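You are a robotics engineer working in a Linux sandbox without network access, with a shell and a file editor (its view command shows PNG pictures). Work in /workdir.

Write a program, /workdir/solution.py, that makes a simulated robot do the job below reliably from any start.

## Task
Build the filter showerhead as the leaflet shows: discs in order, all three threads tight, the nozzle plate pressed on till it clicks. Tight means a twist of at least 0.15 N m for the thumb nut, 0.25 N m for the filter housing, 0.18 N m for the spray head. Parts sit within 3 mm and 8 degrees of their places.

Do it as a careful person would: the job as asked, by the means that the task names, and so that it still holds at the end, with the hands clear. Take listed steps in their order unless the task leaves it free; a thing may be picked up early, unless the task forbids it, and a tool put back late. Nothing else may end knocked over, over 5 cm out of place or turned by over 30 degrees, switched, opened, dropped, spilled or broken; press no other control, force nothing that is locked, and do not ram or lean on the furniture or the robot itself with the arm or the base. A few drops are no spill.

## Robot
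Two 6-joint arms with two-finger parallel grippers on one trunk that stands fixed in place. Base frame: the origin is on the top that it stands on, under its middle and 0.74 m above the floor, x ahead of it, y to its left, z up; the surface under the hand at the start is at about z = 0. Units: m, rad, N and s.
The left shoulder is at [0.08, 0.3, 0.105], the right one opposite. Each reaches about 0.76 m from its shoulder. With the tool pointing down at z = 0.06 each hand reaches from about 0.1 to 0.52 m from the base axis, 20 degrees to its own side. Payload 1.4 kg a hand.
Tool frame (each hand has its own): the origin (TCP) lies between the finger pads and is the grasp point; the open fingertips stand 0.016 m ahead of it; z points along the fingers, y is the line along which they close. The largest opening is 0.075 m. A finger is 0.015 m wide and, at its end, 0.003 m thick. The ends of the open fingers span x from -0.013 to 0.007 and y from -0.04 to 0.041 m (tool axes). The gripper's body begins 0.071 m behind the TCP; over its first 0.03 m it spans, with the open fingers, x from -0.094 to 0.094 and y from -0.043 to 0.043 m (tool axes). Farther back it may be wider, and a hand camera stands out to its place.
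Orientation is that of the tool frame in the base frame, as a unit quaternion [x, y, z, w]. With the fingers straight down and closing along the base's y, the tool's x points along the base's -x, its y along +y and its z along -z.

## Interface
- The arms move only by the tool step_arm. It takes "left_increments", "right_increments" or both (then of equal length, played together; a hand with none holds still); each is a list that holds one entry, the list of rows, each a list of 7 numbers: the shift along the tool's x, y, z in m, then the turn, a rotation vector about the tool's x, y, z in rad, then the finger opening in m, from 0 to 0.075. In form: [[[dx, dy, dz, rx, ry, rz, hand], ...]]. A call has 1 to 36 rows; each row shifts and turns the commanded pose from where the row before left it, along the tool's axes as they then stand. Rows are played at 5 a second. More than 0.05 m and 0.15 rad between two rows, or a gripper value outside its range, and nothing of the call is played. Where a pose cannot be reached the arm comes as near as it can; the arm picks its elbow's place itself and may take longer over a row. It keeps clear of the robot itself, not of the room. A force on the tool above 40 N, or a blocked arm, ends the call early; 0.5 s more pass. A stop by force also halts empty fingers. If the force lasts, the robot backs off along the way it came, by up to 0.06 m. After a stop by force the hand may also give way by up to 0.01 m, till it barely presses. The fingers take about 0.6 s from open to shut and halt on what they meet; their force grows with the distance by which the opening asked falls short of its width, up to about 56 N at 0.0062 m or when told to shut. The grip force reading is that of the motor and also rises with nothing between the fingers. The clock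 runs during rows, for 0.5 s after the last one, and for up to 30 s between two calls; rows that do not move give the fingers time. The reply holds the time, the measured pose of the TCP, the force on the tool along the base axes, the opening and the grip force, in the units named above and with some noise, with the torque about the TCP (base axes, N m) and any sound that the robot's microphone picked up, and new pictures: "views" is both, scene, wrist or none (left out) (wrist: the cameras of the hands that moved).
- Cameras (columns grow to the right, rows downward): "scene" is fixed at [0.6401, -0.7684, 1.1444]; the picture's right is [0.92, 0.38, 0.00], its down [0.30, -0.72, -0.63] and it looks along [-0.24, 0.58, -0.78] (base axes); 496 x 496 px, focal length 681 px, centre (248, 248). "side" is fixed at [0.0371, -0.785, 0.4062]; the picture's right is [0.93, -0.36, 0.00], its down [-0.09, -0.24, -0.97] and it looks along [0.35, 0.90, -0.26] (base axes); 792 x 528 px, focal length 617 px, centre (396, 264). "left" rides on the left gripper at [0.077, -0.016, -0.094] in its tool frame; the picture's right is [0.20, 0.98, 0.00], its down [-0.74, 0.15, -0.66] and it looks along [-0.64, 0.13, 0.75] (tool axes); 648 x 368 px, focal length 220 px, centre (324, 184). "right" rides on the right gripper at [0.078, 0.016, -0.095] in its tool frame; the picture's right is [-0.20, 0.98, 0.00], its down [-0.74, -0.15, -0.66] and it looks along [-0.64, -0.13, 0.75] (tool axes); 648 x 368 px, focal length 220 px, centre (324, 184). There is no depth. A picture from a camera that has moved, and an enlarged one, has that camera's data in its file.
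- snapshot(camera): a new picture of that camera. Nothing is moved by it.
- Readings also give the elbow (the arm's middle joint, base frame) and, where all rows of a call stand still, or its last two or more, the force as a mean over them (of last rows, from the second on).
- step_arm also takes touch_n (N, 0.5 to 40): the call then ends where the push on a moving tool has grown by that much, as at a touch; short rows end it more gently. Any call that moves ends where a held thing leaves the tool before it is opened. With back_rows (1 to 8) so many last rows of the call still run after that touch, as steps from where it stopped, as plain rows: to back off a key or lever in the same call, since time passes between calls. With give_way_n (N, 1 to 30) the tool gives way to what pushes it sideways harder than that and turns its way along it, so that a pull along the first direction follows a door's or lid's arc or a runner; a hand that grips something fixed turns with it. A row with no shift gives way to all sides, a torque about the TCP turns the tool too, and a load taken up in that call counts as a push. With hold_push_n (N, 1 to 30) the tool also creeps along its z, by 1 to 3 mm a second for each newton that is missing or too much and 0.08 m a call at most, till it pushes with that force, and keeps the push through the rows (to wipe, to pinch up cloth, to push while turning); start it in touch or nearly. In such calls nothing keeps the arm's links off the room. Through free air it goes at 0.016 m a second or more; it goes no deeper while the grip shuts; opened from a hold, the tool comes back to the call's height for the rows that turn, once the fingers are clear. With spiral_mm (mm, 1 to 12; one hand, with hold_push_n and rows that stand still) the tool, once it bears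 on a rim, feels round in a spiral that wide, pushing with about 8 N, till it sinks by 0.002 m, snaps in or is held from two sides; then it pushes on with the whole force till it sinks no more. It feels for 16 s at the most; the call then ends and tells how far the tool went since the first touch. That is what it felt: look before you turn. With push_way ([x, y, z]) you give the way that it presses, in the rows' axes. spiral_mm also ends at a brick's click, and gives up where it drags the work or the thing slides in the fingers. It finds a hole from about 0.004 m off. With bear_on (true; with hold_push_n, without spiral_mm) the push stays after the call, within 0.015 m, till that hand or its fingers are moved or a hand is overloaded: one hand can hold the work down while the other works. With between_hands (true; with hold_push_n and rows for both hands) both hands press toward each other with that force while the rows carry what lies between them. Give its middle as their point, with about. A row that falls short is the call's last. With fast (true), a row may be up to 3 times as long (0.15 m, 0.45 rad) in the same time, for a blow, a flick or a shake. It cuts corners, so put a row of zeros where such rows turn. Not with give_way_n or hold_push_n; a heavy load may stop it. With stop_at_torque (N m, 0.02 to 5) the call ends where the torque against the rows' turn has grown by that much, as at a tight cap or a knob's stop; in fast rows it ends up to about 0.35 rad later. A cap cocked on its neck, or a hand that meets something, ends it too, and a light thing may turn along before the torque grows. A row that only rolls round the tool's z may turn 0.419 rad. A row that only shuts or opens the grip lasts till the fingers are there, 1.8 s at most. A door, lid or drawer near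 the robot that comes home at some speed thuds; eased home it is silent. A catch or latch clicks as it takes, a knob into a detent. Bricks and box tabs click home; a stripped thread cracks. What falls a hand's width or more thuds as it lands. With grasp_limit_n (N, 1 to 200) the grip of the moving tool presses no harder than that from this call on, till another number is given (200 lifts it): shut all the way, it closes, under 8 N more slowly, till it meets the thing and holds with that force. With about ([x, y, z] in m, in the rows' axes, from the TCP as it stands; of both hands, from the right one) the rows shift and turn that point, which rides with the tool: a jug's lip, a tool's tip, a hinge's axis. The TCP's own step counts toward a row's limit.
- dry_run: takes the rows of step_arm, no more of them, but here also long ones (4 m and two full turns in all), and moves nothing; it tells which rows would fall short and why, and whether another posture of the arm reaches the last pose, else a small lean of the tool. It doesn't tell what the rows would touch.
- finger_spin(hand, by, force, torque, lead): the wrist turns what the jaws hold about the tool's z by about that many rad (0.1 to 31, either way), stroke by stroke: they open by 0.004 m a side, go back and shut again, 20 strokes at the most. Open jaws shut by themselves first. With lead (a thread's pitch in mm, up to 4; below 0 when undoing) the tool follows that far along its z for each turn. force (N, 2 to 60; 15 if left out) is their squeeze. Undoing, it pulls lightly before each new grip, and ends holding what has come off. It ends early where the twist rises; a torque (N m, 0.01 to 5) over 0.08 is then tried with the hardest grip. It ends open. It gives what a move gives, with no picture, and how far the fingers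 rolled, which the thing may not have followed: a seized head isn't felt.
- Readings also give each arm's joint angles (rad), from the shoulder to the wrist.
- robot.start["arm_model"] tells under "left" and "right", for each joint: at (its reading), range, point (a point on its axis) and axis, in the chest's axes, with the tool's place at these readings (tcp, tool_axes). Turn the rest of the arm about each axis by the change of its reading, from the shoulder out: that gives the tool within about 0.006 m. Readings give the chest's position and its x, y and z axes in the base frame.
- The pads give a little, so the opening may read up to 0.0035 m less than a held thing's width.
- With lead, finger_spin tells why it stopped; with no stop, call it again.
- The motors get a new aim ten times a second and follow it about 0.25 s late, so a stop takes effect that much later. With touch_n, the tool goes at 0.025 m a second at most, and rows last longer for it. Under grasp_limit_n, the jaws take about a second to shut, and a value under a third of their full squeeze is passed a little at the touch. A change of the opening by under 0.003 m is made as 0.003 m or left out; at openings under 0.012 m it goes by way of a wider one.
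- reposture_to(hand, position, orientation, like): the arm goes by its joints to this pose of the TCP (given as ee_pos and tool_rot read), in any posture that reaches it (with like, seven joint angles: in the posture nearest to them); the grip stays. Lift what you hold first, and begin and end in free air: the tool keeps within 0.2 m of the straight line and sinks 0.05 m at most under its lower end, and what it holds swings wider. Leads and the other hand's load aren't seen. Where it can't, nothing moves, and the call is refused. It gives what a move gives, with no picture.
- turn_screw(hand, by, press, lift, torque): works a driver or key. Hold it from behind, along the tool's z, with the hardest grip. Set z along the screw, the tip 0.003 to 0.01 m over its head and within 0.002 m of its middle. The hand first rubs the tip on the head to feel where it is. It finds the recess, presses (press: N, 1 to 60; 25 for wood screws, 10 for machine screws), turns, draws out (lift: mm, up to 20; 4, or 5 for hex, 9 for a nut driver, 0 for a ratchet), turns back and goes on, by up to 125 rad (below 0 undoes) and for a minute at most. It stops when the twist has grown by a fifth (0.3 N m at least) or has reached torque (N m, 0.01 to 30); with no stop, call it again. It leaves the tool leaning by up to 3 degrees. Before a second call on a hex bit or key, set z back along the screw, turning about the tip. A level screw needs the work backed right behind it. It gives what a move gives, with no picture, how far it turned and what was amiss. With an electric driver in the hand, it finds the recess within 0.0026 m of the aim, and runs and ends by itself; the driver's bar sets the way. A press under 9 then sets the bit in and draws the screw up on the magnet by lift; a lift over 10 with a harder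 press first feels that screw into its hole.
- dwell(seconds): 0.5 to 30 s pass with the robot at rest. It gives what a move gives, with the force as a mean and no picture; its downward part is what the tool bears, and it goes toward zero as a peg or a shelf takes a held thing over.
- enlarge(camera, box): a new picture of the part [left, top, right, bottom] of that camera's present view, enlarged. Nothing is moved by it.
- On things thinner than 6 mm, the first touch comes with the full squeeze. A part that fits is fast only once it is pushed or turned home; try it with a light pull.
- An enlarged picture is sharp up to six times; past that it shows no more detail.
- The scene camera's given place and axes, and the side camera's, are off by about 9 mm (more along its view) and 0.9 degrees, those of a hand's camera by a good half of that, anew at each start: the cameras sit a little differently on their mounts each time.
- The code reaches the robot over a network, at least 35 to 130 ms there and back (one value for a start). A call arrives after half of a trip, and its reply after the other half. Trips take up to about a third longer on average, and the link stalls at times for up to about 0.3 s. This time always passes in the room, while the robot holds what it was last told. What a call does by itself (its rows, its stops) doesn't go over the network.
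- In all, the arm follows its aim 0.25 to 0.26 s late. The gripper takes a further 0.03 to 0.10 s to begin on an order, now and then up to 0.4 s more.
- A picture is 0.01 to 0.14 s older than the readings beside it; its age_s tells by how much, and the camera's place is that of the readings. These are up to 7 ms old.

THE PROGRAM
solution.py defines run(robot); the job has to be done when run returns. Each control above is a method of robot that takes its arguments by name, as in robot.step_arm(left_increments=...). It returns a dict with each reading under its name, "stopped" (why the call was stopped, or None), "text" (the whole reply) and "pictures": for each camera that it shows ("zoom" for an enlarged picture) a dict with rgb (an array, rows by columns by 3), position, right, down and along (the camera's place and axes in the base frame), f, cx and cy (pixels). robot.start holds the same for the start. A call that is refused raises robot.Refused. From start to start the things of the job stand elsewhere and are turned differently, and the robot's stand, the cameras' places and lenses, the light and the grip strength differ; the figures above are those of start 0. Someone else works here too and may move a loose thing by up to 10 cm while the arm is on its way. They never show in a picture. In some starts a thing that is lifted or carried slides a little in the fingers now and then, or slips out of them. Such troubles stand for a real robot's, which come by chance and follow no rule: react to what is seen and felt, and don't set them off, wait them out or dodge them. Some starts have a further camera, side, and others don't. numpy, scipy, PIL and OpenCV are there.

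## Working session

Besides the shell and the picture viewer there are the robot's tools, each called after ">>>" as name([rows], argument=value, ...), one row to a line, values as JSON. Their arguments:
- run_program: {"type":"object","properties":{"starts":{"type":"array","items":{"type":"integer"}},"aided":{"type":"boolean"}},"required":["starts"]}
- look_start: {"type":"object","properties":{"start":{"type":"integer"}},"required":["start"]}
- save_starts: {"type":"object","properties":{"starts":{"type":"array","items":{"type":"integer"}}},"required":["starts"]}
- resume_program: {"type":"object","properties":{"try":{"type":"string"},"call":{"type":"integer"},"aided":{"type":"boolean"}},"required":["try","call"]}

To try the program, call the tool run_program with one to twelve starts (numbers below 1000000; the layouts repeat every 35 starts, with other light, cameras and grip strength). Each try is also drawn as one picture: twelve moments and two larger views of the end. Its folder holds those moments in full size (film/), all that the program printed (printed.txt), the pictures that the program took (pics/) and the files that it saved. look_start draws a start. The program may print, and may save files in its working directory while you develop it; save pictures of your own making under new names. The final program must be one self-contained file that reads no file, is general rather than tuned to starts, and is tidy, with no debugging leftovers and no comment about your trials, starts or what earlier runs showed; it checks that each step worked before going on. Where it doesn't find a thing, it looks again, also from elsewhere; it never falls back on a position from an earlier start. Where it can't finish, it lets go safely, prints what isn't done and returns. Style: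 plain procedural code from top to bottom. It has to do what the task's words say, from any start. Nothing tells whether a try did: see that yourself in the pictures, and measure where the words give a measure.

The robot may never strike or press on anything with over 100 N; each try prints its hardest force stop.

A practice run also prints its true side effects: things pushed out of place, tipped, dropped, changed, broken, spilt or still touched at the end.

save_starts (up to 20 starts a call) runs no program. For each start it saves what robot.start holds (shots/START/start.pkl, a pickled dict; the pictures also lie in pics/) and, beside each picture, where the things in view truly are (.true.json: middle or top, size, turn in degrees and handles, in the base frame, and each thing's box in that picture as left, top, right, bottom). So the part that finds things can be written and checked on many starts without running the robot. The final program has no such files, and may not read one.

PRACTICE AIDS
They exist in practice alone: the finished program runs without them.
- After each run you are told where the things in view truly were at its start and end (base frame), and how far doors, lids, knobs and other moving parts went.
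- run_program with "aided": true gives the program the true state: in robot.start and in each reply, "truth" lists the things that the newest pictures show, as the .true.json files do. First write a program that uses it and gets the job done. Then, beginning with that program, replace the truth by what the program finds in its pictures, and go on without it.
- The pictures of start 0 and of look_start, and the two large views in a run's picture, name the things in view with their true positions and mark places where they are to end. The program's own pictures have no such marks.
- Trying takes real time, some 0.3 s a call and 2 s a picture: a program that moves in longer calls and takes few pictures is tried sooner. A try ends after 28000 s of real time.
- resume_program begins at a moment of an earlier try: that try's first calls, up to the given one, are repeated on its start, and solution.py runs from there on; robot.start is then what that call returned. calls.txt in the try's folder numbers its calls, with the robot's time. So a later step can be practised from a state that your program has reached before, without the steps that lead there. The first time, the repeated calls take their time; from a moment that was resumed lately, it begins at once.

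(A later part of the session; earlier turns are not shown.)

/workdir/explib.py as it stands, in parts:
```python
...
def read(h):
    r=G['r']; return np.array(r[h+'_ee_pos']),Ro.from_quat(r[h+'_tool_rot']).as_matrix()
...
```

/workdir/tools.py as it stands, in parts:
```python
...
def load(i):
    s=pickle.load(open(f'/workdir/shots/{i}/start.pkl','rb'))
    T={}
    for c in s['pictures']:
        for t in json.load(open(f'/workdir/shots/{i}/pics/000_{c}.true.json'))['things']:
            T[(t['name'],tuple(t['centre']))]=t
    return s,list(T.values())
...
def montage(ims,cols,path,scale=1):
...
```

>>> run_program(starts=[1286,1287,1288,1291,1293,1294])

```text
start 1286: the program ran to its end; ended at 2167 s after 1300 calls; force stops 0; side effects: none; picture: runs/108_start1286/film.png
truly, at the start (base frame, m): housing seal middle [0.189, 0.0, 0.02], turned -134.0 degrees; mesh screen middle [0.548, 0.288, 0.004], turned -37.0 degrees; copper filter disc middle [0.614, 0.126, 0.007], turned 144.0 degrees; calcium filter disc middle [0.48, 0.04, 0.007], turned -115.0 degrees; carbon filter disc middle [0.226, 0.123, 0.007], turned 142.0 degrees; clay filter disc middle [0.365, 0.389, 0.007], turned -134.0 degrees; zeolite filter disc middle [0.397, 0.25, 0.007], turned -58.0 degrees; mesh screen middle [0.586, 0.207, 0.004], turned -22.0 degrees; flow limiter middle [0.304, -0.071, 0.01], turned -157.0 degrees; rubber washer middle [0.148, -0.049, 0.02], turned -135.0 degrees; thumb nut middle [0.316, 0.151, 0.007], turned 124.0 degrees; filter housing middle [0.291, -0.363, 0.029], turned -90.0 degrees; spray head middle [0.441, -0.115, 0.031], turned 88.0 degrees; nozzle plate middle [0.302, -0.202, 0.007], turned -41.0 degrees; masking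 tape middle [0.191, -0.559, 0.013], turned -140.0 degrees; leaflet middle [0.759, 0.043, 0.133], turned -137.0 degrees
truly, at the end (base frame, m): housing seal middle [0.361, 0.064, 0.063], turned 155.0 degrees; mesh screen middle [0.361, 0.064, 0.078], turned -13.0 degrees; copper filter disc middle [0.361, 0.064, 0.088], turned 122.0 degrees; calcium filter disc middle [0.361, 0.063, 0.101], turned -92.0 degrees; carbon filter disc middle [0.361, 0.064, 0.114], turned 141.0 degrees; clay filter disc middle [0.361, 0.063, 0.127], turned 168.0 degrees; zeolite filter disc middle [0.361, 0.063, 0.14], turned -91.0 degrees; mesh screen middle [0.361, 0.064, 0.151], turned -57.0 degrees; flow limiter middle [0.361, 0.063, 0.195], turned -142.0 degrees; rubber washer middle [0.361, 0.064, 0.198], turned 121.0 degrees; thumb nut middle [0.361, 0.064, 0.161], turned 113.0 degrees; filter housing middle [0.361, 0.064, 0.131], turned -126.0 degrees; spray head middle [0.361, 0.064, 0.214], turned 101.0 degrees; nozzle plate middle [0.361, 0.064, 0.243], turned -11.0 degrees; masking tape middle [0.191, -0.559, 0.013], turned -140.0 degrees
A mishap: the thumb nut slipped out of the fingers.
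The housing does not sit in its place yet.

start 1287: the program ran to its end; ended at 2019 s after 1178 calls; force stops 0; side effects: none; picture: runs/108_start1287/film.png
truly, at the start (base frame, m): housing seal middle [0.338, -0.117, 0.02], turned -86.0 degrees; mesh screen middle [0.274, 0.339, 0.004], turned -174.0 degrees; copper filter disc middle [0.48, 0.247, 0.007], turned -98.0 degrees; calcium filter disc middle [0.197, 0.066, 0.007], turned 8.0 degrees; carbon filter disc middle [0.306, 0.142, 0.007], turned -62.0 degrees; clay filter disc middle [0.384, 0.346, 0.007], turned -28.0 degrees; zeolite filter disc middle [0.454, 0.17, 0.007], turned -163.0 degrees; mesh screen middle [0.518, 0.091, 0.004], turned -129.0 degrees; flow limiter middle [0.238, -0.03, 0.01], turned -121.0 degrees; rubber washer middle [0.34, -0.18, 0.02], turned -90.0 degrees; thumb nut middle [0.384, 0.226, 0.007], turned 129.0 degrees; filter housing middle [0.433, -0.27, 0.029], turned -82.0 degrees; spray head middle [0.329, -0.002, 0.031], turned -104.0 degrees; nozzle plate middle [0.528, -0.012, 0.007], turned -29.0 degrees; leaflet middle [0.701, 0.223, 0.133], turned -91.0 degrees; masking tape middle [0.73, -0.51, 0.013], turned -95.0 degrees
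truly, at the end (base frame, m): housing seal middle [0.409, 0.049, 0.063], turned -119.0 degrees; mesh screen middle [0.411, 0.05, 0.078], turned -174.0 degrees; copper filter disc middle [0.409, 0.049, 0.088], turned -129.0 degrees; calcium filter disc middle [0.41, 0.049, 0.101], turned 21.0 degrees; carbon filter disc middle [0.411, 0.05, 0.114], turned -69.0 degrees; clay filter disc middle [0.411, 0.05, 0.127], turned -76.0 degrees; zeolite filter disc middle [0.41, 0.049, 0.14], turned 177.0 degrees; mesh screen middle [0.411, 0.05, 0.151], turned -142.0 degrees; flow limiter middle [0.41, 0.049, 0.195], turned -94.0 degrees; rubber washer middle [0.41, 0.05, 0.199], turned -117.0 degrees; thumb nut middle [0.41, 0.05, 0.161], turned 98.0 degrees; filter housing middle [0.41, 0.05, 0.131], turned -132.0 degrees; spray head middle [0.41, 0.05, 0.214], turned -156.0 degrees; nozzle plate middle [0.41, 0.05, 0.243], turned 7.0 degrees

start 1288: the program ran to its end; ended at 2931 s after 1529 calls; force stops 0; side effects: none; picture: runs/108_start1288/film.png
truly, at the start (base frame, m): housing seal middle [0.23, -0.039, 0.02], turned -135.0 degrees; mesh screen middle [0.241, 0.122, 0.004], turned -141.0 degrees; copper filter disc middle [0.322, 0.178, 0.007], turned -178.0 degrees; calcium filter disc middle [0.527, 0.224, 0.007], turned -139.0 degrees; carbon filter disc middle [0.476, 0.122, 0.007], turned 109.0 degrees; clay filter disc middle [0.592, 0.115, 0.007], turned 102.0 degrees; zeolite filter disc middle [0.565, 0.323, 0.007], turned 159.0 degrees; mesh screen middle [0.603, 0.248, 0.004], turned 140.0 degrees; flow limiter middle [0.426, -0.148, 0.01], turned 145.0 degrees; rubber washer middle [0.184, -0.085, 0.02], turned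 -135.0 degrees; thumb nut middle [0.485, -0.131, 0.007], turned -179.0 degrees; filter housing middle [0.36, -0.228, 0.029], turned -146.0 degrees; spray head middle [0.309, 0.046, 0.031], turned -64.0 degrees; nozzle plate middle [0.077, -0.153, 0.007], turned -169.0 degrees; masking tape middle [0.226, -0.594, 0.013], turned -140.0 degrees; leaflet middle [0.741, -0.019, 0.133], turned -132.0 degrees
truly, at the end (base frame, m): housing seal middle [0.395, 0.029, 0.063], turned -139.0 degrees; mesh screen middle [0.396, 0.028, 0.078], turned -116.0 degrees; copper filter disc middle [0.396, 0.028, 0.088], turned 162.0 degrees; calcium filter disc middle [0.397, 0.028, 0.101], turned -166.0 degrees; carbon filter disc middle [0.396, 0.029, 0.114], turned 75.0 degrees; clay filter disc middle [0.396, 0.028, 0.127], turned 26.0 degrees; zeolite filter disc middle [0.396, 0.028, 0.14], turned 56.0 degrees; mesh screen middle [0.395, 0.028, 0.151], turned 37.0 degrees; flow limiter middle [0.396, 0.028, 0.195], turned 163.0 degrees; rubber washer middle [0.396, 0.028, 0.199], turned -108.0 degrees; thumb nut middle [0.396, 0.028, 0.161], turned 170.0 degrees; filter housing middle [0.396, 0.028, 0.131], turned 151.0 degrees; spray head middle [0.763, 0.527, 0.024], turned 136.0 degrees; nozzle plate middle [0.077, -0.153, 0.007], turned -169.0 degrees; masking tape middle [0.226, -0.594, 0.013], turned -140.0 degrees
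A mishap: the spray head slipped out of the fingers.
A mishap: the spray head slipped out of the fingers.
A mishap: neither hand can take the spray head.
A mishap: neither hand can take the spray head.
A mishap: neither hand can take the spray head.
A mishap: neither hand can take the spray head.
Stopped: the spray head is nowhere to be seen. Not done: spray head, nozzle plate.

start 1291: the program ran to its end; ended at 2025 s after 1208 calls; force stops 0; side effects: none; picture: runs/108_start1291/film.png
truly, at the start (base frame, m): housing seal middle [0.29, -0.165, 0.02], turned -90.0 degrees; mesh screen middle [0.396, 0.35, 0.004], turned -49.0 degrees; copper filter disc middle [0.203, 0.17, 0.007], turned 139.0 degrees; calcium filter disc middle [0.426, 0.138, 0.007], turned -113.0 degrees; carbon filter disc middle [0.197, 0.347, 0.007], turned 3.0 degrees; clay filter disc middle [0.222, 0.28, 0.007], turned 78.0 degrees; zeolite filter disc middle [0.353, 0.249, 0.007], turned -178.0 degrees; mesh screen middle [0.2, -0.069, 0.004], turned -135.0 degrees; flow limiter middle [0.433, 0.024, 0.01], turned -132.0 degrees; rubber washer middle [0.29, -0.23, 0.02], turned -90.0 degrees; thumb nut middle [0.498, 0.18, 0.007], turned -79.0 degrees; filter housing middle [0.368, -0.422, 0.029], turned -179.0 degrees; spray head middle [0.182, 0.036, 0.031], turned 136.0 degrees; nozzle plate middle [0.523, -0.308, 0.007], turned 33.0 degrees; leaflet middle [0.644, 0.277, 0.133], turned -90.0 degrees; masking tape middle [0.68, -0.56, 0.013], turned -95.0 degrees
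truly, at the end (base frame, m): housing seal middle [0.36, 0.0, 0.063], turned -73.0 degrees; mesh screen middle [0.36, 0.0, 0.151], turned -107.0 degrees; calcium filter disc middle [0.36, 0.0, 0.101], turned -137.0 degrees; carbon filter disc middle [0.36, 0.0, 0.114], turned -61.0 degrees; clay filter disc middle [0.36, 0.0, 0.127], turned -45.0 degrees; zeolite filter disc middle [0.36, 0.0, 0.14], turned 145.0 degrees; mesh screen middle [0.361, 0.0, 0.078], turned 180.0 degrees; thumb nut middle [0.36, 0.0, 0.161], turned -120.0 degrees; filter housing middle [0.36, 0.0, 0.131], turned 123.0 degrees; spray head middle [0.36, 0.0, 0.214], turned 95.0 degrees; nozzle plate middle [0.36, 0.0, 0.243], turned 75.0 degrees; leaflet middle [0.644, 0.277, 0.133], turned -90.0 degrees

start 1293: the program ran to its end; ended at 2026 s after 1182 calls; force stops 0; side effects: none; picture: runs/108_start1293/film.png
truly, at the start (base frame, m): housing seal middle [0.236, 0.033, 0.02], turned -88.0 degrees; mesh screen middle [0.149, 0.189, 0.004], turned -104.0 degrees; copper filter disc middle [0.282, 0.461, 0.007], turned -18.0 degrees; calcium filter disc middle [0.26, 0.342, 0.007], turned 160.0 degrees; carbon filter disc middle [0.175, 0.273, 0.007], turned -153.0 degrees; clay filter disc middle [0.182, 0.534, 0.007], turned 155.0 degrees; zeolite filter disc middle [0.261, 0.546, 0.007], turned 178.0 degrees; mesh screen middle [0.4, 0.044, 0.004], turned 0.0 degrees; flow limiter middle [0.478, 0.113, 0.01], turned -89.0 degrees; rubber washer middle [0.251, -0.032, 0.016], turned -92.0 degrees; thumb nut middle [0.392, 0.129, 0.007], turned 49.0 degrees; filter housing middle [0.533, -0.115, 0.029], turned -68.0 degrees; spray head middle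 [0.385, -0.097, 0.031], turned 160.0 degrees; nozzle plate middle [0.307, -0.217, 0.007], turned 107.0 degrees; leaflet middle [0.568, 0.391, 0.133], turned -92.0 degrees; masking tape middle [0.63, -0.36, 0.013], turned -95.0 degrees
truly, at the end (base frame, m): housing seal middle [0.31, 0.199, 0.063], turned -103.0 degrees; mesh screen middle [0.311, 0.2, 0.151], turned -131.0 degrees; copper filter disc middle [0.31, 0.199, 0.089], turned -76.0 degrees; calcium filter disc middle [0.311, 0.2, 0.101], turned 77.0 degrees; carbon filter disc middle [0.311, 0.2, 0.114], turned 152.0 degrees; clay filter disc middle [0.31, 0.201, 0.127], turned 64.0 degrees; zeolite filter disc middle [0.311, 0.2, 0.14], turned 104.0 degrees; mesh screen middle [0.31, 0.199, 0.078], turned 14.0 degrees; flow limiter middle [0.31, 0.2, 0.195], turned -104.0 degrees; rubber washer middle [0.31, 0.2, 0.198], turned -62.0 degrees; thumb nut middle [0.31, 0.2, 0.161], turned 31.0 degrees; filter housing middle [0.31, 0.2, 0.131], turned -109.0 degrees; spray head middle [0.31, 0.2, 0.214], turned 171.0 degrees; nozzle plate middle [0.31, 0.2, 0.243], turned 155.0 degrees; leaflet middle [0.568, 0.391, 0.133], turned -92.0 degrees

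start 1294: the program ran to its end; ended at 2131 s after 1278 calls; force stops 0; side effects: none; picture: runs/108_start1294/film.png
truly, at the start (base frame, m): housing seal middle [0.29, -0.165, 0.02], turned -90.0 degrees; mesh screen middle [0.454, 0.038, 0.004], turned 115.0 degrees; copper filter disc middle [0.283, 0.384, 0.007], turned 23.0 degrees; calcium filter disc middle [0.208, 0.109, 0.007], turned -119.0 degrees; carbon filter disc middle [0.365, -0.111, 0.007], turned -59.0 degrees; clay filter disc middle [0.384, 0.137, 0.007], turned -176.0 degrees; zeolite filter disc middle [0.458, 0.219, 0.007], turned -125.0 degrees; mesh screen middle [0.584, -0.025, 0.004], turned -103.0 degrees; flow limiter middle [0.435, -0.022, 0.01], turned 174.0 degrees; rubber washer middle [0.29, -0.23, 0.02], turned -90.0 degrees; thumb nut middle [0.27, 0.176, 0.007], turned 147.0 degrees; filter housing middle [0.354, -0.415, 0.029], turned -178.0 degrees; spray head middle [0.246, 0.018, 0.031], turned -172.0 degrees; nozzle plate middle [0.49, -0.167, 0.007], turned 41.0 degrees; leaflet middle [0.618, 0.275, 0.133], turned -90.0 degrees; masking tape middle [0.68, -0.56, 0.013], turned -95.0 degrees
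truly, at the end (base frame, m): housing seal middle [0.36, 0.0, 0.063], turned -77.0 degrees; mesh screen middle [0.36, -0.001, 0.078], turned 175.0 degrees; copper filter disc middle [0.36, 0.0, 0.088], turned -65.0 degrees; calcium filter disc middle [0.361, 0.0, 0.101], turned -89.0 degrees; carbon filter disc middle [0.36, 0.0, 0.114], turned -98.0 degrees; clay filter disc middle [0.36, 0.0, 0.127], turned -175.0 degrees; zeolite filter disc middle [0.359, 0.0, 0.14], turned -156.0 degrees; mesh screen middle [0.36, -0.001, 0.151], turned -121.0 degrees; flow limiter middle [0.36, 0.0, 0.195], turned 136.0 degrees; rubber washer middle [0.36, 0.0, 0.198], turned -50.0 degrees; thumb nut middle [0.36, 0.0, 0.161], turned 134.0 degrees; filter housing middle [0.36, 0.0, 0.131], turned -146.0 degrees; spray head middle [0.36, 0.0, 0.214], turned 164.0 degrees; nozzle plate middle [0.36, 0.0, 0.243], turned 71.0 degrees; leaflet middle [0.618, 0.275, 0.133], turned -90.0 degrees
A mishap: the washer slipped out of the fingers.
```

```bash
cd /workdir; awk '/checkpoint washer/,0' runs/108_start1288/log.txt | cut -c1-200 | head -80
```

```text
== checkpoint washer call 1015 t 1721.5 cpu 150 MB 525 wall 64376
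spray head left 0.01 shift (inf,)
  take [ 50. -30.] [300.  44.   0.] [0. 0. 1.]
  look 1018 spray head 0.21 [1.3 5.4 2.4] [0. 0. 1.]
  sighted 0.68 [359. 100.]
  sighted 0.61 [351. 125.]
  sighted 0.58 [323.  75.]
  found 0.65 [348. 105.  25.] [-0.58 -0.76  0.29]
spray head left 1.97 shift (np.float64(1.7390422180869565), 'left')
  take [ 110. -138.] [366. 129.  16.] [-0.58 -0.76  0.29]
  look 1032 spray head 0.70 [ 1.6 -1.4 -0.3] [-0.58 -0.76  0.29]
  look 1037 spray head 0.67 [ 4.3 -2.6 -0.2] [-0.51 -0.81  0.29]
spray head None inf shift (np.float64(2.4245142352481075), 'left')
  take [-80.  48.] [372. 125.  15.] [-0.51 -0.81  0.29]
  look 1042 spray head 0.70 [-1.3  0.5  0.3] [-0.5  -0.81  0.29]
  look 1045 spray head 0.76 [ 0.5 -1.6  0.8] [-0.51 -0.81  0.29]
  at [-0.1 -0.1  0.1]
  grip n1054 F [-0.7 -0.7  0.6] w 0.057 g 54.9
spray head left 0.17 shift (inf,)
  take [  50. -180.] [280. 210.  15.] [0.   0.96 0.3 ]
  look 1075 spray head 0.72 [ 1.1 -0.1  1.1] [0.02 0.96 0.29]
  look 1078 spray head 0.70 [ 0.2 -0.3  0.4] [0.03 0.96 0.28]
  at [0.7 0.4 0.2]
  grip n1085 F [0.7 0.2 1.3] w 0.0559 g 54.6
STOP 1087 stopped in row 7 (left hand): the held thing left the tool; the commanded pose is now the measured one
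  TEXT 1087 heard: thud
TROUBLE the spray head slipped out of the fingers
  sighted 0.44 [388. 106.]
  sighted 0.4 [237.  33.]
  sighted 0.39 [480.  26.]
  found 0.25 [403.  79.  39.] [-0.03 -0.53 -0.85]
  found 0.29 [247.  26.  45.] [-0.67 -0.67 -0.33]
  found 0.21 [448.  42.  39.] [ 0.21  0.46 -0.86]
  found 0.11 [364. 181.  37.] [-0.31 -0.89 -0.34]
  sighted 0.87 [533. 605.]
  sighted 0.73 [478. 538.]
  sighted 0.33 [ 468. -401.]
  found 0.2 [524. 587.  24.] [-0.74 -0.61  0.29]
  found 0.47 [504. 564.  24.] [0.53 0.79 0.31]
spray head left 1.6 shift (np.float64(0.37959536096848956), 'left')
  take [110.  24.] [487. 539.  15.] [0.53 0.79 0.31]
  look 1164 spray head 0.64 [-4.  -2.4  0.3] [0.53 0.8  0.29]
  look 1169 spray head 0.76 [ 1.2 -1.4  0.2] [0.54 0.79 0.29]
  at [0.3 0.  0.6]
  grip n1177 F [-0.5  0.7  0.5] w 0.0563 g 55.3
STOP 1179 stopped in row 4 (left hand): the held thing left the tool; the commanded pose is now the measured one
TROUBLE the spray head slipped out of the fingers
  sighted 0.66 [716. 518.]
  sighted 0.51 [726. 495.]
  sighted 0.43 [657. 589.]
  found 0.26 [743. 523.  36.] [ 0.94 -0.06 -0.34]
  found 0.23 [745. 497.  36.] [ 0.51  0.8  -0.31]
  found 0.16 [679. 568.  32.] [0. 0. 1.]
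  found 0.1 [543. 500.  40.] [ 0.42  0.31 -0.85]
  sighted 0.64 [715. 511.]
  sighted 0.52 [ 517. -129.]
  sighted 0.52 [758. 518.]
  found 0.27 [749. 529.  36.] [ 0.88 -0.34 -0.33]
  found 0.22 [ 526. -102.   48.] [ 0.75 -0.54 -0.38]
  found 0.5 [764. 526.  24.] [ 0.9  -0.33  0.29]
spray head None inf shift (inf, None)
  nudge left inf [ 0.2955  0.     -0.9553] [ 0.3428  0.9394 -0.    ]
TROUBLE neither hand can take the spray head
  sighted 0.59 [729. 515.]
  sighted 0.48 [777. 521.]
  sighted 0.46 [727. 472.]
  found 0.3 [768. 521.  27.] [ 0.8  -0.47  0.38]
  found 0.61 [761. 525.  25.] [ 0.89 -0.34  0.3 ]
spray head None inf shift (inf, None)
  nudge left inf [ 0.2955  0.     -0.9553] [ 0.3534  0.9355 -0.    ]
TROUBLE neither hand can take the spray head
  sighted 0.57 [725. 509.]
  sighted 0.51 [723. 456.]
  sighted 0.46 [772. 521.]
  found 0.25 [753. 503.  35.] [ 0.53  0.78 -0.32]
  found 0.26 [750. 494.  38.] [ 0.43  0.83 -0.35]
  found 0.33 [772. 527.  24.] [ 0.84 -0.45  0.31]
  found 0.23 [757. 511.  35.] [ 0.5   0.79 -0.35]
  sighted 0.63 [715. 511.]
  sighted 0.53 [768. 523.]
```

```bash
cd /workdir && awk '/checkpoint thumb nut/,/checkpoint housing/' runs/108_start1286/log.txt | cut -c1-200; cat summ.py | head -40
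```

```text
== checkpoint thumb nut call 758 t 1268.4 cpu 124 MB 537 wall 63822
housing right 0.13 shift (inf,)
  take [  66. -180.] [ 324. -299.   29.] [-0.49 -0.87  0.  ]
  look 761 housing 0.54 [ 0.2 -2.2  0.8] [-0.49 -0.87  0.01]
  look 764 housing 0.58 [ 0.8 -0.1  1.6] [-0.49 -0.87  0.  ]
  at [-0.5 -0.1 -0.1]
  grip n772 F [-0.6 -0.5 -0.3] w 0.057 g 52.4
  tower 781 right 0.67 [  0.9  -1.9 162. ] [-0.7 -1.2] [0.1 1.  0. ]
  tower 782 left 0.57 [  0.3  -0.2 161.6] [-2.3  0.2] [6.6 2.3 0.4]
  off [ 1.7 -1.  -1.1] [-0.4 -0.8]
  sunk [ -0.5  -1.4 148.6] n795 F [-1.   0.1 -0.3] w 0.057 g 51.6
  landed [-1.8 -1.4 71.9] n804 F [-5.9 -6.   5.3] w 0.057 g 51.8
  screw right [ 60.  54. 114.  19.]
  stroke 20.0 0.02 70.7 70.9 0.0567
  stroke 20.0 0.04 70.3 68.4 0.057
  stroke 20.0 0.05 69.9 68.5 0.0574
  stroke 20.0 0.06 69.4 68.8 0.0567
  stroke 20.0 0.06 69.0 66.9 0.0563
  stroke 20.0 0.06 68.6 68.2 0.057
  stroke 20.0 0.07 68.2 67.8 0.0574
  stroke 20.0 0.07 67.8 67.8 0.057
  stroke 20.0 0.05 67.3 64.2 0.0563
  stroke 20.0 0.06 66.9 66.8 0.0563
  stroke 20.0 0.08 66.5 68.0 0.057
STOP 900 stopped in row 10 (right hand): the torque grew by the amount asked; the commanded pose is now the measured one
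  twists [0.21 0.3  0.43 0.34 0.37 0.32 0.32 0.38 0.45 0.5 ]
  stroke 70.0 0.5 66.1 66.5 0.0563
  tower 919 left 0.61 [-1.5  0.4 68.4] [-2.8  0.5] [5.  2.1 0.8]
  tower 922 left 0.61 [-0.9  0.3 68.4] [-2.9  0.5] [5.2 1.9 0.9]
  screw left [  60.  -36.   29. -116.]
STOP 932 stopped in row 2 (left hand): the torque grew by the amount asked; the commanded pose is now the measured one
  twists [0.01 0.13 0.06 0.11 0.17 0.25 0.31 0.43 0.29 0.2  0.06 0.2  0.46 0.51 0.48]
  stroke 16.0 0.48 68.4 70.7 0.0567
  tower 956 left 0.60 [-0.5  0.1 64.8] [-0.5 -0.3] [4.7 2.1 0.7]
== checkpoint housing call 957 t 1622.3 cpu 128 MB 537 wall 64147
import sys,re,glob
for d in sorted(glob.glob(f'/workdir/runs/{sys.argv[1]}_start*'),key=lambda d:int(d.split('start')[1])):
    if len(sys.argv)>2 and d.split('start')[1] not in sys.argv[2:]: continue
    L=open(d+'/log.txt').read().split('\n'); out=[]; ev=[]; seg=[]
    for l in L:
        seg.append(l)
        if l.startswith(('STOP','SLIP','TROUBLE','  TRUE','  sighted','  found','NOTE')) and 'torque' not in l: ev.append(re.sub(r'stopped in |\(the readings.*|; the commanded.*','',l)[:130])
        if 'heard' in l: ev.append(l[:60])
        if l.startswith('== check'):
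            m=re.match(r'== checkpoint (.*) call (\d+) t ([\d.]+)',l); c=lambda k:sum(x.startswith(k) for x in seg)
            out.append(f"{m[1][:5]}@{m[2]}"+''.join(f' {t}{c(k)}' for t,k,n in (('T','  take',1),('A','  off',2),('S','  sunk',1),('C','  combed',0),('K','  stroke',0)) if c(k)>n)); seg=[]; t=m[3]
    print('##',d.split('/')[-1],'t',t,open(d+'/printed.txt').read().strip()[:100]); print('  '+' | '.join(out))
    for e in ev: print('    ',e)
```

```bash
cd /workdir && cat > st_slip.py <<'EOF'
import glob,re,sys,numpy as np,collections
C=collections.defaultdict(lambda:[0,0,0,0])
for f in sorted(glob.glob('runs/*/log.txt')):
    n=int(f.split('/')[1][:3])
    if n<int(sys.argv[1]): continue
    L=open(f).read().splitlines(); name=None; before=set()
    for i,l in enumerate(L):
        m=re.match(r'  look \d+ ([a-z ]+) ',l)
        if m: name=m.group(1)
        if l.startswith('  take'): tk=l
        if l.startswith('  grip') and name:
            call=int(l.split()[1][1:]); w=l.split(' w ')[1]
            if float(w.split()[0])==0: continue
            slip=None
            for j,x in enumerate(L[i+1:]):
                if x.startswith(('  take','== check')): break
                if 'left the tool' in x: slip=(int(x.split()[1])-call,x.split()[5]); break
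            k=2*(name in before); C[name][k]+=1; C[name][k+1]+=bool(slip)
            if slip: before.add(name)
            if name=='spray head' and (slip or not tk.endswith('[0. 0. 1.]')): print(f[5:18],tk,w,slip)
            elif slip and len(sys.argv)>2: print('     ',f[5:18],name,slip)
for k,v in C.items(): print(k,v)
EOF
python st_slip.py 70 1
```

```text
      072_start48/l carbon disc (2, '7')
      072_start55/l housing (1, '5')
072_start55/l   take [ 10. -24.] [ 226. -330.    0.] [0. 0. 1.] 0.0568 g 27.8 (1, '7')
077_start47/l   take [ 50. 174.] [344. -31.  15.] [-0.94  0.19  0.29] 0.0568 g 55.2 None
      077_start48/l seal (1, '7')
      078_start14/l seal (220, '11')
      078_start16/l washer (1, '6')
      078_start17/l housing (1, '7')
      078_start17/l washer (1, '6')
078_start22/l   take [ 20. -18.] [ 388. -404.    0.] [0. 0. 1.] 0.057 g 53.0 (2, '10')
      078_start29/l housing (2, '15')
      079_start19/l washer (1, '6')
      079_start21/l washer (1, '5')
      079_start23/l washer (1, '6')
      079_start26/l washer (1, '6')
      080_start27/l seal (1, '7')
      080_start27/l washer (4, '1')
      080_start32/l copper disc (1, '6')
      080_start32/l copper disc (1, '5')
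      080_start32/l nozzle plate (2, '12')
      081_start1035 zeolite disc (2, '5')
      081_start1035 zeolite disc (2, '10')
      081_start1035 thumb nut (1, '7')
      081_start1035 flow limiter (2, '10')
081_start1037   take [ 50. -18.] [ 383. -405.    0.] [0. 0. 1.] 0.057 g 53.1 (2, '18')
081_start1037   take [  50. -156.] [ 454. -338.   15.] [-0.59 -0.75  0.3 ] 0.057 g 52.6 None
      081_start1038 clay disc (1, '7')
      081_start1038 thumb nut (2, '25')
      082_start1022 clay disc (1, '7')
      082_start1022 housing (1, '6')
      082_start1022 housing (1, '5')
      082_start1022 washer (2, '6')
      082_start1024 washer (1, '4')
      082_start1024 nozzle plate (2, '27')
      082_start1026 copper disc (2, '11')
      083_start1018 calcium disc (1, '7')
      083_start1039 washer (3, '5')
      083_start1048 washer (2, '16')
      084_start1052 calcium disc (1, '5')
      084_start1052 calcium disc (1, '6')
      084_start1052 clay disc (1, '7')
      084_start1052 housing (2, '10')
      084_start1055 housing (1, '7')
      084_start1055 washer (2, '5')
089_start1097   take [ 74. 156.] [341. -13.  15.] [-0.62  0.73  0.29] 0.056 g 55.2 None
      089_start1102 housing (1, '6')
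      094_start1149 housing (2, '5')
      094_start1150 housing (2, '13')
094_start1150   take [100.  -6.] [377.  26.  15.] [-0.29 -0.91  0.3 ] 0.056 g 52.1 None
094_start1150   take [74.  0.] [290. 360.  15.] [0.96 0.   0.3 ] 0.056 g 51.8 None
      097_start1162 clay disc (2, '1')
      106_start1205 washer (1, '4')
106_start1205   take [50. 30.] [524. -48.   0.] [0. 0. 1.] 0.0563 g 51.1 (1, '7')
106_start1205   take [227.  24.] [ 537. -190.   62.] [ 0.  0. -1.] 0.0566 g 51.4 None
106_start1205   take [  50. -180.] [ 344. -346.   15.] [-0.04  0.96  0.28] 0.0558 g 51.0 None
      107_start1245 thumb nut (2, '23')
107_start1245   take [50. 36.] [ 226. -330.    0.] [0. 0. 1.] 0.0559 g 59.2 (1, '7')
107_start1245   take [227. -36.] [ 261. -238.   63.] [ 0. -0. -1.] 0.0568 g 59.4 (2, '7')
      107_start1250 copper disc (2, '10')
      108_start1286 thumb nut (1, '5')
108_start1288   take [-80.  48.] [372. 125.  15.] [-0.51 -0.81  0.29] 0.057 g 54.9 None
108_start1288   take [  50. -180.] [280. 210.  15.] [0.   0.96 0.3 ] 0.0559 g 54.6 (2, '7')
108_start1288   take [110.  24.] [487. 539.  15.] [0.53 0.79 0.31] 0.0563 g 55.3 (2, '4')
      108_start1294 washer (1, '7')
washer [128, 14, 18, 0]
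flow limiter [102, 1, 1, 0]
spray head [86, 6, 5, 2]
thumb nut [96, 4, 4, 0]
first mesh [105, 0, 0, 0]
nozzle plate [91, 2, 1, 0]
seal [98, 3, 1, 0]
copper disc [121, 3, 5, 1]
calcium disc [100, 2, 3, 1]
carbon disc [98, 1, 1, 0]
clay disc [89, 4, 4, 0]
zeolite disc [97, 1, 2, 1]
second mesh [99, 0, 0, 0]
housing [136, 9, 12, 1]
```

View /workdir/runs/108_start1288/film.png

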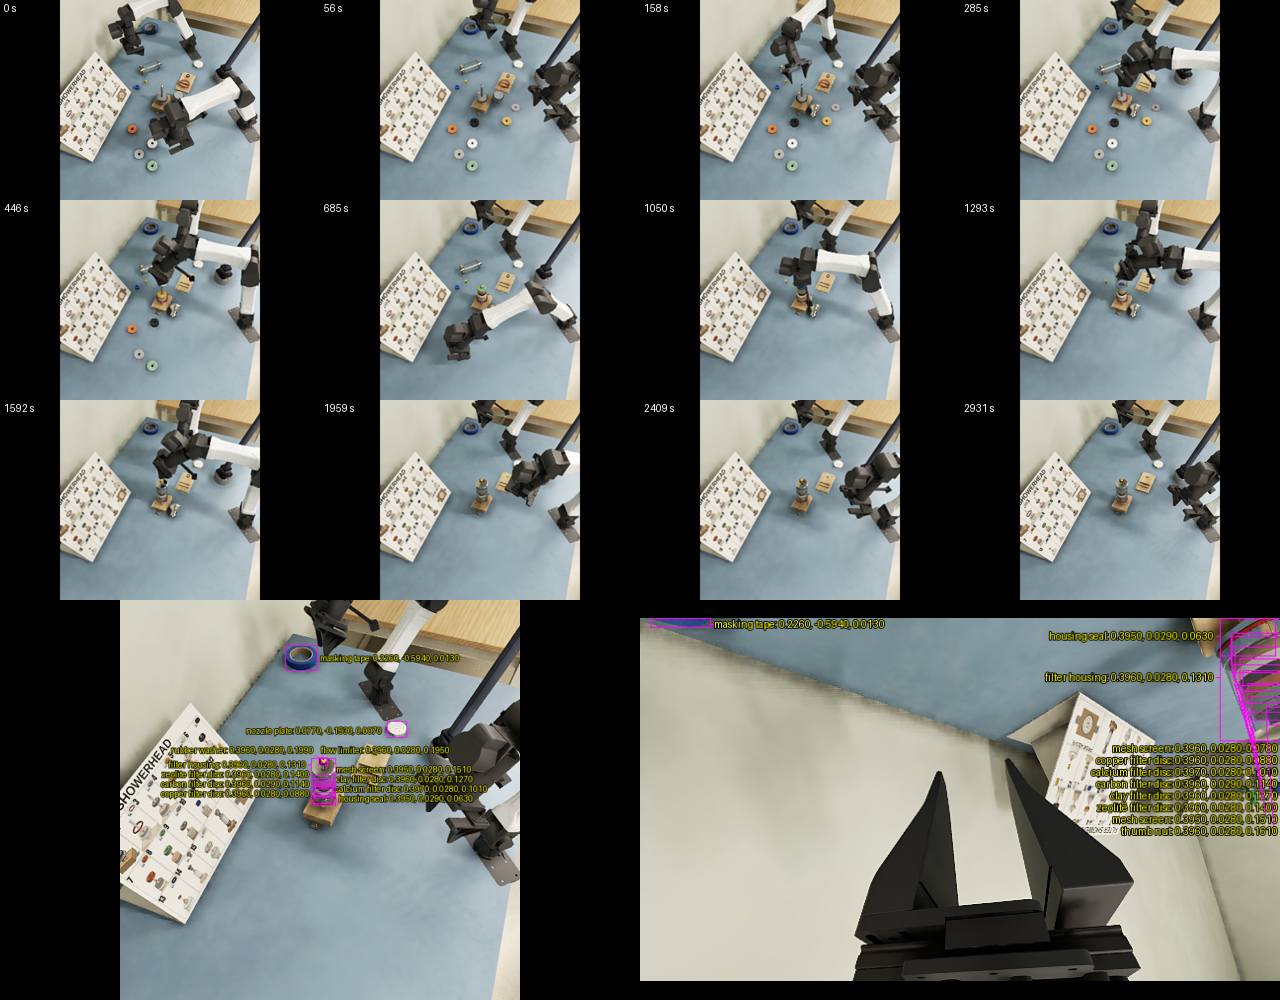

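```bash
cd /workdir && awk '1;/checkpoint calcium/{exit}' runs/108_start1288/log.txt | cut -c1-170; ls runs/108_start1288/film; python - <<'EOF'
import cv2,glob,numpy as np
F=sorted(glob.glob('/workdir/runs/108_start1288/film/*'))
ims=[cv2.imread(f) for f in F[1:5]]
print(ims[0].shape)
h,w=ims[0].shape[:2]
cv2.imwrite('/workdir/m.png',np.hstack([cv2.resize(i[int(.3*h):int(.7*h),int(.4*w):int(.8*w)],(400,400),interpolation=cv2.INTER_CUBIC) for i in ims]))
EOF
```

```text
wall 422 -134.5
firm [np.float64(4.1), np.float64(4.3)]
firm [np.float64(3.6), np.float64(4.4)]
stand left [0.64 0.71 0.67]
stand right [0.8  0.8  0.84]
mast [-0.0107 -0.0027  0.01    0.05  ]
leaf:115 seco:101 boar:110 thum:104 firs:113 spra:99 stan:97 zeol:95 carb:95 nozz:94 clay:91 copp:89 calc:89 flow:110 hous:106 seal:117 wash:112 wall:0
== checkpoint survey call 67 t 162.3 cpu 99 MB 525 wall 62883
seal left 0.16 shift (inf,)
  take [ 48. -42.] [220. -40.  17.] [ 0.01 -0.01  1.  ]
  look 70 seal 0.61 [ 0.8  0.4 -0.7] [-0. -0.  1.]
  look 73 seal 0.72 [ 0.7 -0.8  0.3] [-0. -0.  1.]
  at [-0.6  0.2 -0.6]
  grip n82 F [-0.1  0.3 -0.1] w 0.0044 g 11.4
  tower 87 left 0.22 [-1.1  0.3 80.2] [13.3 -3. ] [ 0.3 -0.9  0.1]
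  tower 88 right 0.47 [-1.6  1.4 81.6] [7.9 3.4] [-2.9 -0.4 -0.5]
  off [-1.6  1.4 -0.4] [7.9 3.4]
  tower 90 left 0.43 [-0.1  0.5 83.1] [7.6 3.4] [ 0.2 -0.3 -0.1]
  tower 91 right 0.50 [ 0.2  0.2 83. ] [7.7 3.9] [-3.  -0.4 -0.4]
  off [0.1 0.2 1. ] [7.4 3.6]
  sunk [-0.9  0.1 79.2] n92 F [-0.4  0.1 -0.2] w 0.0041 g 10.0
  ring 100 l -42 0.94 high 11.1 [-0.5  0.1] [7. 4.]
  combed 69.4 far 24.4 top 75.3 shift 0 [1.  0.1]
  pushed 9 [68.9, 63.3, 61.5] n129 F [-0.1  0.5  9.9] w 0.0512 g 0.0
  ring 134 l -42 0.96 high 0.0 [-1.   0.9] [-0.  0.]
== checkpoint seal call 135 t 285.3 cpu 105 MB 525 wall 62977
first mesh left 0.01 shift (inf,)
  take [ 42. -66.] [231. 120.   0.] [0. 0. 1.]
  look 138 first mesh 0.71 [ 1.6  1.5 -0.3] [0. 0. 1.]
  look 141 first mesh 0.75 [ 0.7 -0.9  0.3] [0. 0. 1.]
  at [0.4 0.  0.2]
  grip n148 F [0.3 0.1 1.9] w 0.0433 g 12.3
  tower 155 left 0.57 [  0.2  -0.4 173.7] [ 0.9 -0.8] [-0.5  2.4 -0.1]
  tower 156 right 0.63 [ -0.2   0.1 173.4] [ 0.7 -0.7] [-2.1  0.8 -0.2]
  off [-0.3 -0.1 -2.5] [ 0.7 -0.7]
  sunk [  0.    0.2 162.5] n164 F [ 0.8 -1.1  1.1] w 0.0433 g 11.5
  landed [ 1.7 -1.3 73.1] n177 F [ 0.3 -0.8  3.3] w 0.0432 g 9.8
  tower 180 right 0.80 [ 0.5 -0.4 73.7] [0.5 0.3] [-2.5  0.2 -0.1]
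== checkpoint first mesh call 180 t 346.3 cpu 106 MB 525 wall 63025
copper disc left 0.01 shift (inf,)
  take [ 38. -24.] [314. 177.   0.] [0. 0. 1.]
  look 184 copper disc 0.79 [ 0.6  2.  -0.3] [0. 0. 1.]
  look 186 copper disc 0.83 [ 0.8 -1.3  0.5] [0. 0. 1.]
  at [-0.2 -0.3  0.2]
  grip n193 F [-0.8  1.   0.1] w 0.0427 g 15.6
  tower 200 left 0.58 [ -0.2   0.4 172.1] [ 0.7 -0.9] [ 0.4 -0.5  0.1]
  tower 201 right 0.59 [  1.1  -0.3 171.7] [ 0.9 -0.2] [-3.3  0.4 -0.3]
  off [ 1.  -0.3 -4.1] [ 0.4 -0.7]
  sunk [ -0.4  -0.7 162.5] n211 F [ 0.4 -0.4  0.7] w 0.0427 g 15.9
  landed [ 0.8 -1.2 81. ] n223 F [-0.1  0.9  4.9] w 0.0425 g 14.5
  tower 226 right 0.87 [ 0.6  0.3 81.5] [0.6 0.2] [-3.4  0.1 -0.1]
== checkpoint copper disc call 226 t 411.7 cpu 107 MB 525 wall 63083
calcium disc left 0.01 shift (inf,)
  take [ 34. -12.] [519. 223.   0.] [0. 0. 1.]
  look 230 calcium disc 0.85 [-0.3  1.3  0.3] [0. 0. 1.]
  look 234 calcium disc 0.86 [ 0.4 -0.8  0.3] [0. 0. 1.]
  at [ 0.4 -0.2  0.4]
  grip n242 F [0.1 0.5 0.8] w 0.0445 g 13.9
  tower 249 left 0.63 [ -0.2   0.6 172.9] [ 0.  -0.6] [0.1 0.5 0. ]
  tower 250 right 0.59 [  1.2  -0.1 172.1] [ 0.3 -0.1] [-3.5  0.1 -0.4]
  off [ 1.  -0.2 -3.5] [-0.2 -0.5]
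  sunk [  0.2   0.4 160.7] n262 F [ 1.3 -1.5 -0.1] w 0.044 g 11.1
  landed [ 1.2 -1.  94.6] n275 F [ 0.3 -1.2  2.4] w 0.044 g 10.5
  tower 278 right 0.90 [ 0.6 -0.3 94.5] [0.5 0.3] [-3.3 -0.1 -0.1]
== checkpoint calcium disc call 278 t 483.4 cpu 109 MB 525 wall 63142
00_0s.png
01_56s.png
02_158s.png
03_285s.png
04_446s.png
05_685s.png
06_1050s.png
07_1293s.png
08_1592s.png
09_1959s.png
10_2409s.png
11_2931s.png
(400, 640, 3)
```

View /workdir/m.png

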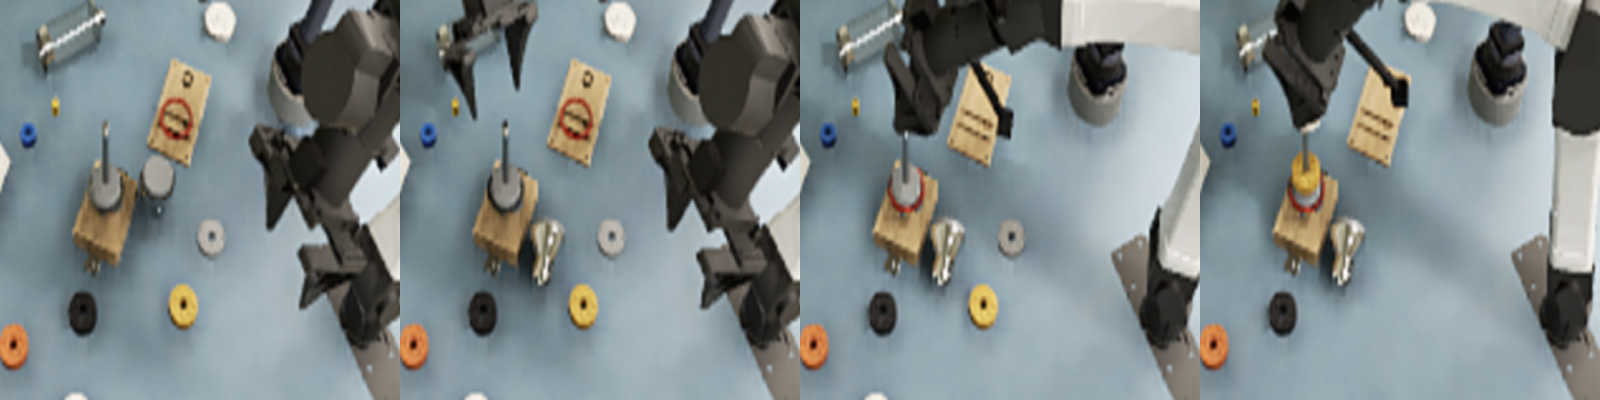

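```bash
cd /workdir && python - <<'EOF'
import cv2,glob,json,os,numpy as np
from tools import montage
F=sorted(glob.glob('/workdir/runs/108_start1288/pics/*.json'),key=lambda f:int(os.path.basename(f).split('_')[0]))
ims=[]
for f in F[:45]:
    b=os.path.basename(f)
    j=json.load(open(f))
    if 'zoom' in b or b.startswith('000'): continue
    im=cv2.imread(f[:-4]+'png')
    if im is None: continue
    im=np.ascontiguousarray(im[::-1,::-1,::-1]); p=j.get('position',j.get('camera_position'))
    cv2.putText(im,b[:-5]+' '+str(np.round(p,2)),(4,30),0,1,(255,255,0),2); ims.append(im)
print(len(ims)); montage(ims[14:26],4,'/workdir/m.png',0.55)
EOF
```

```text
26
```

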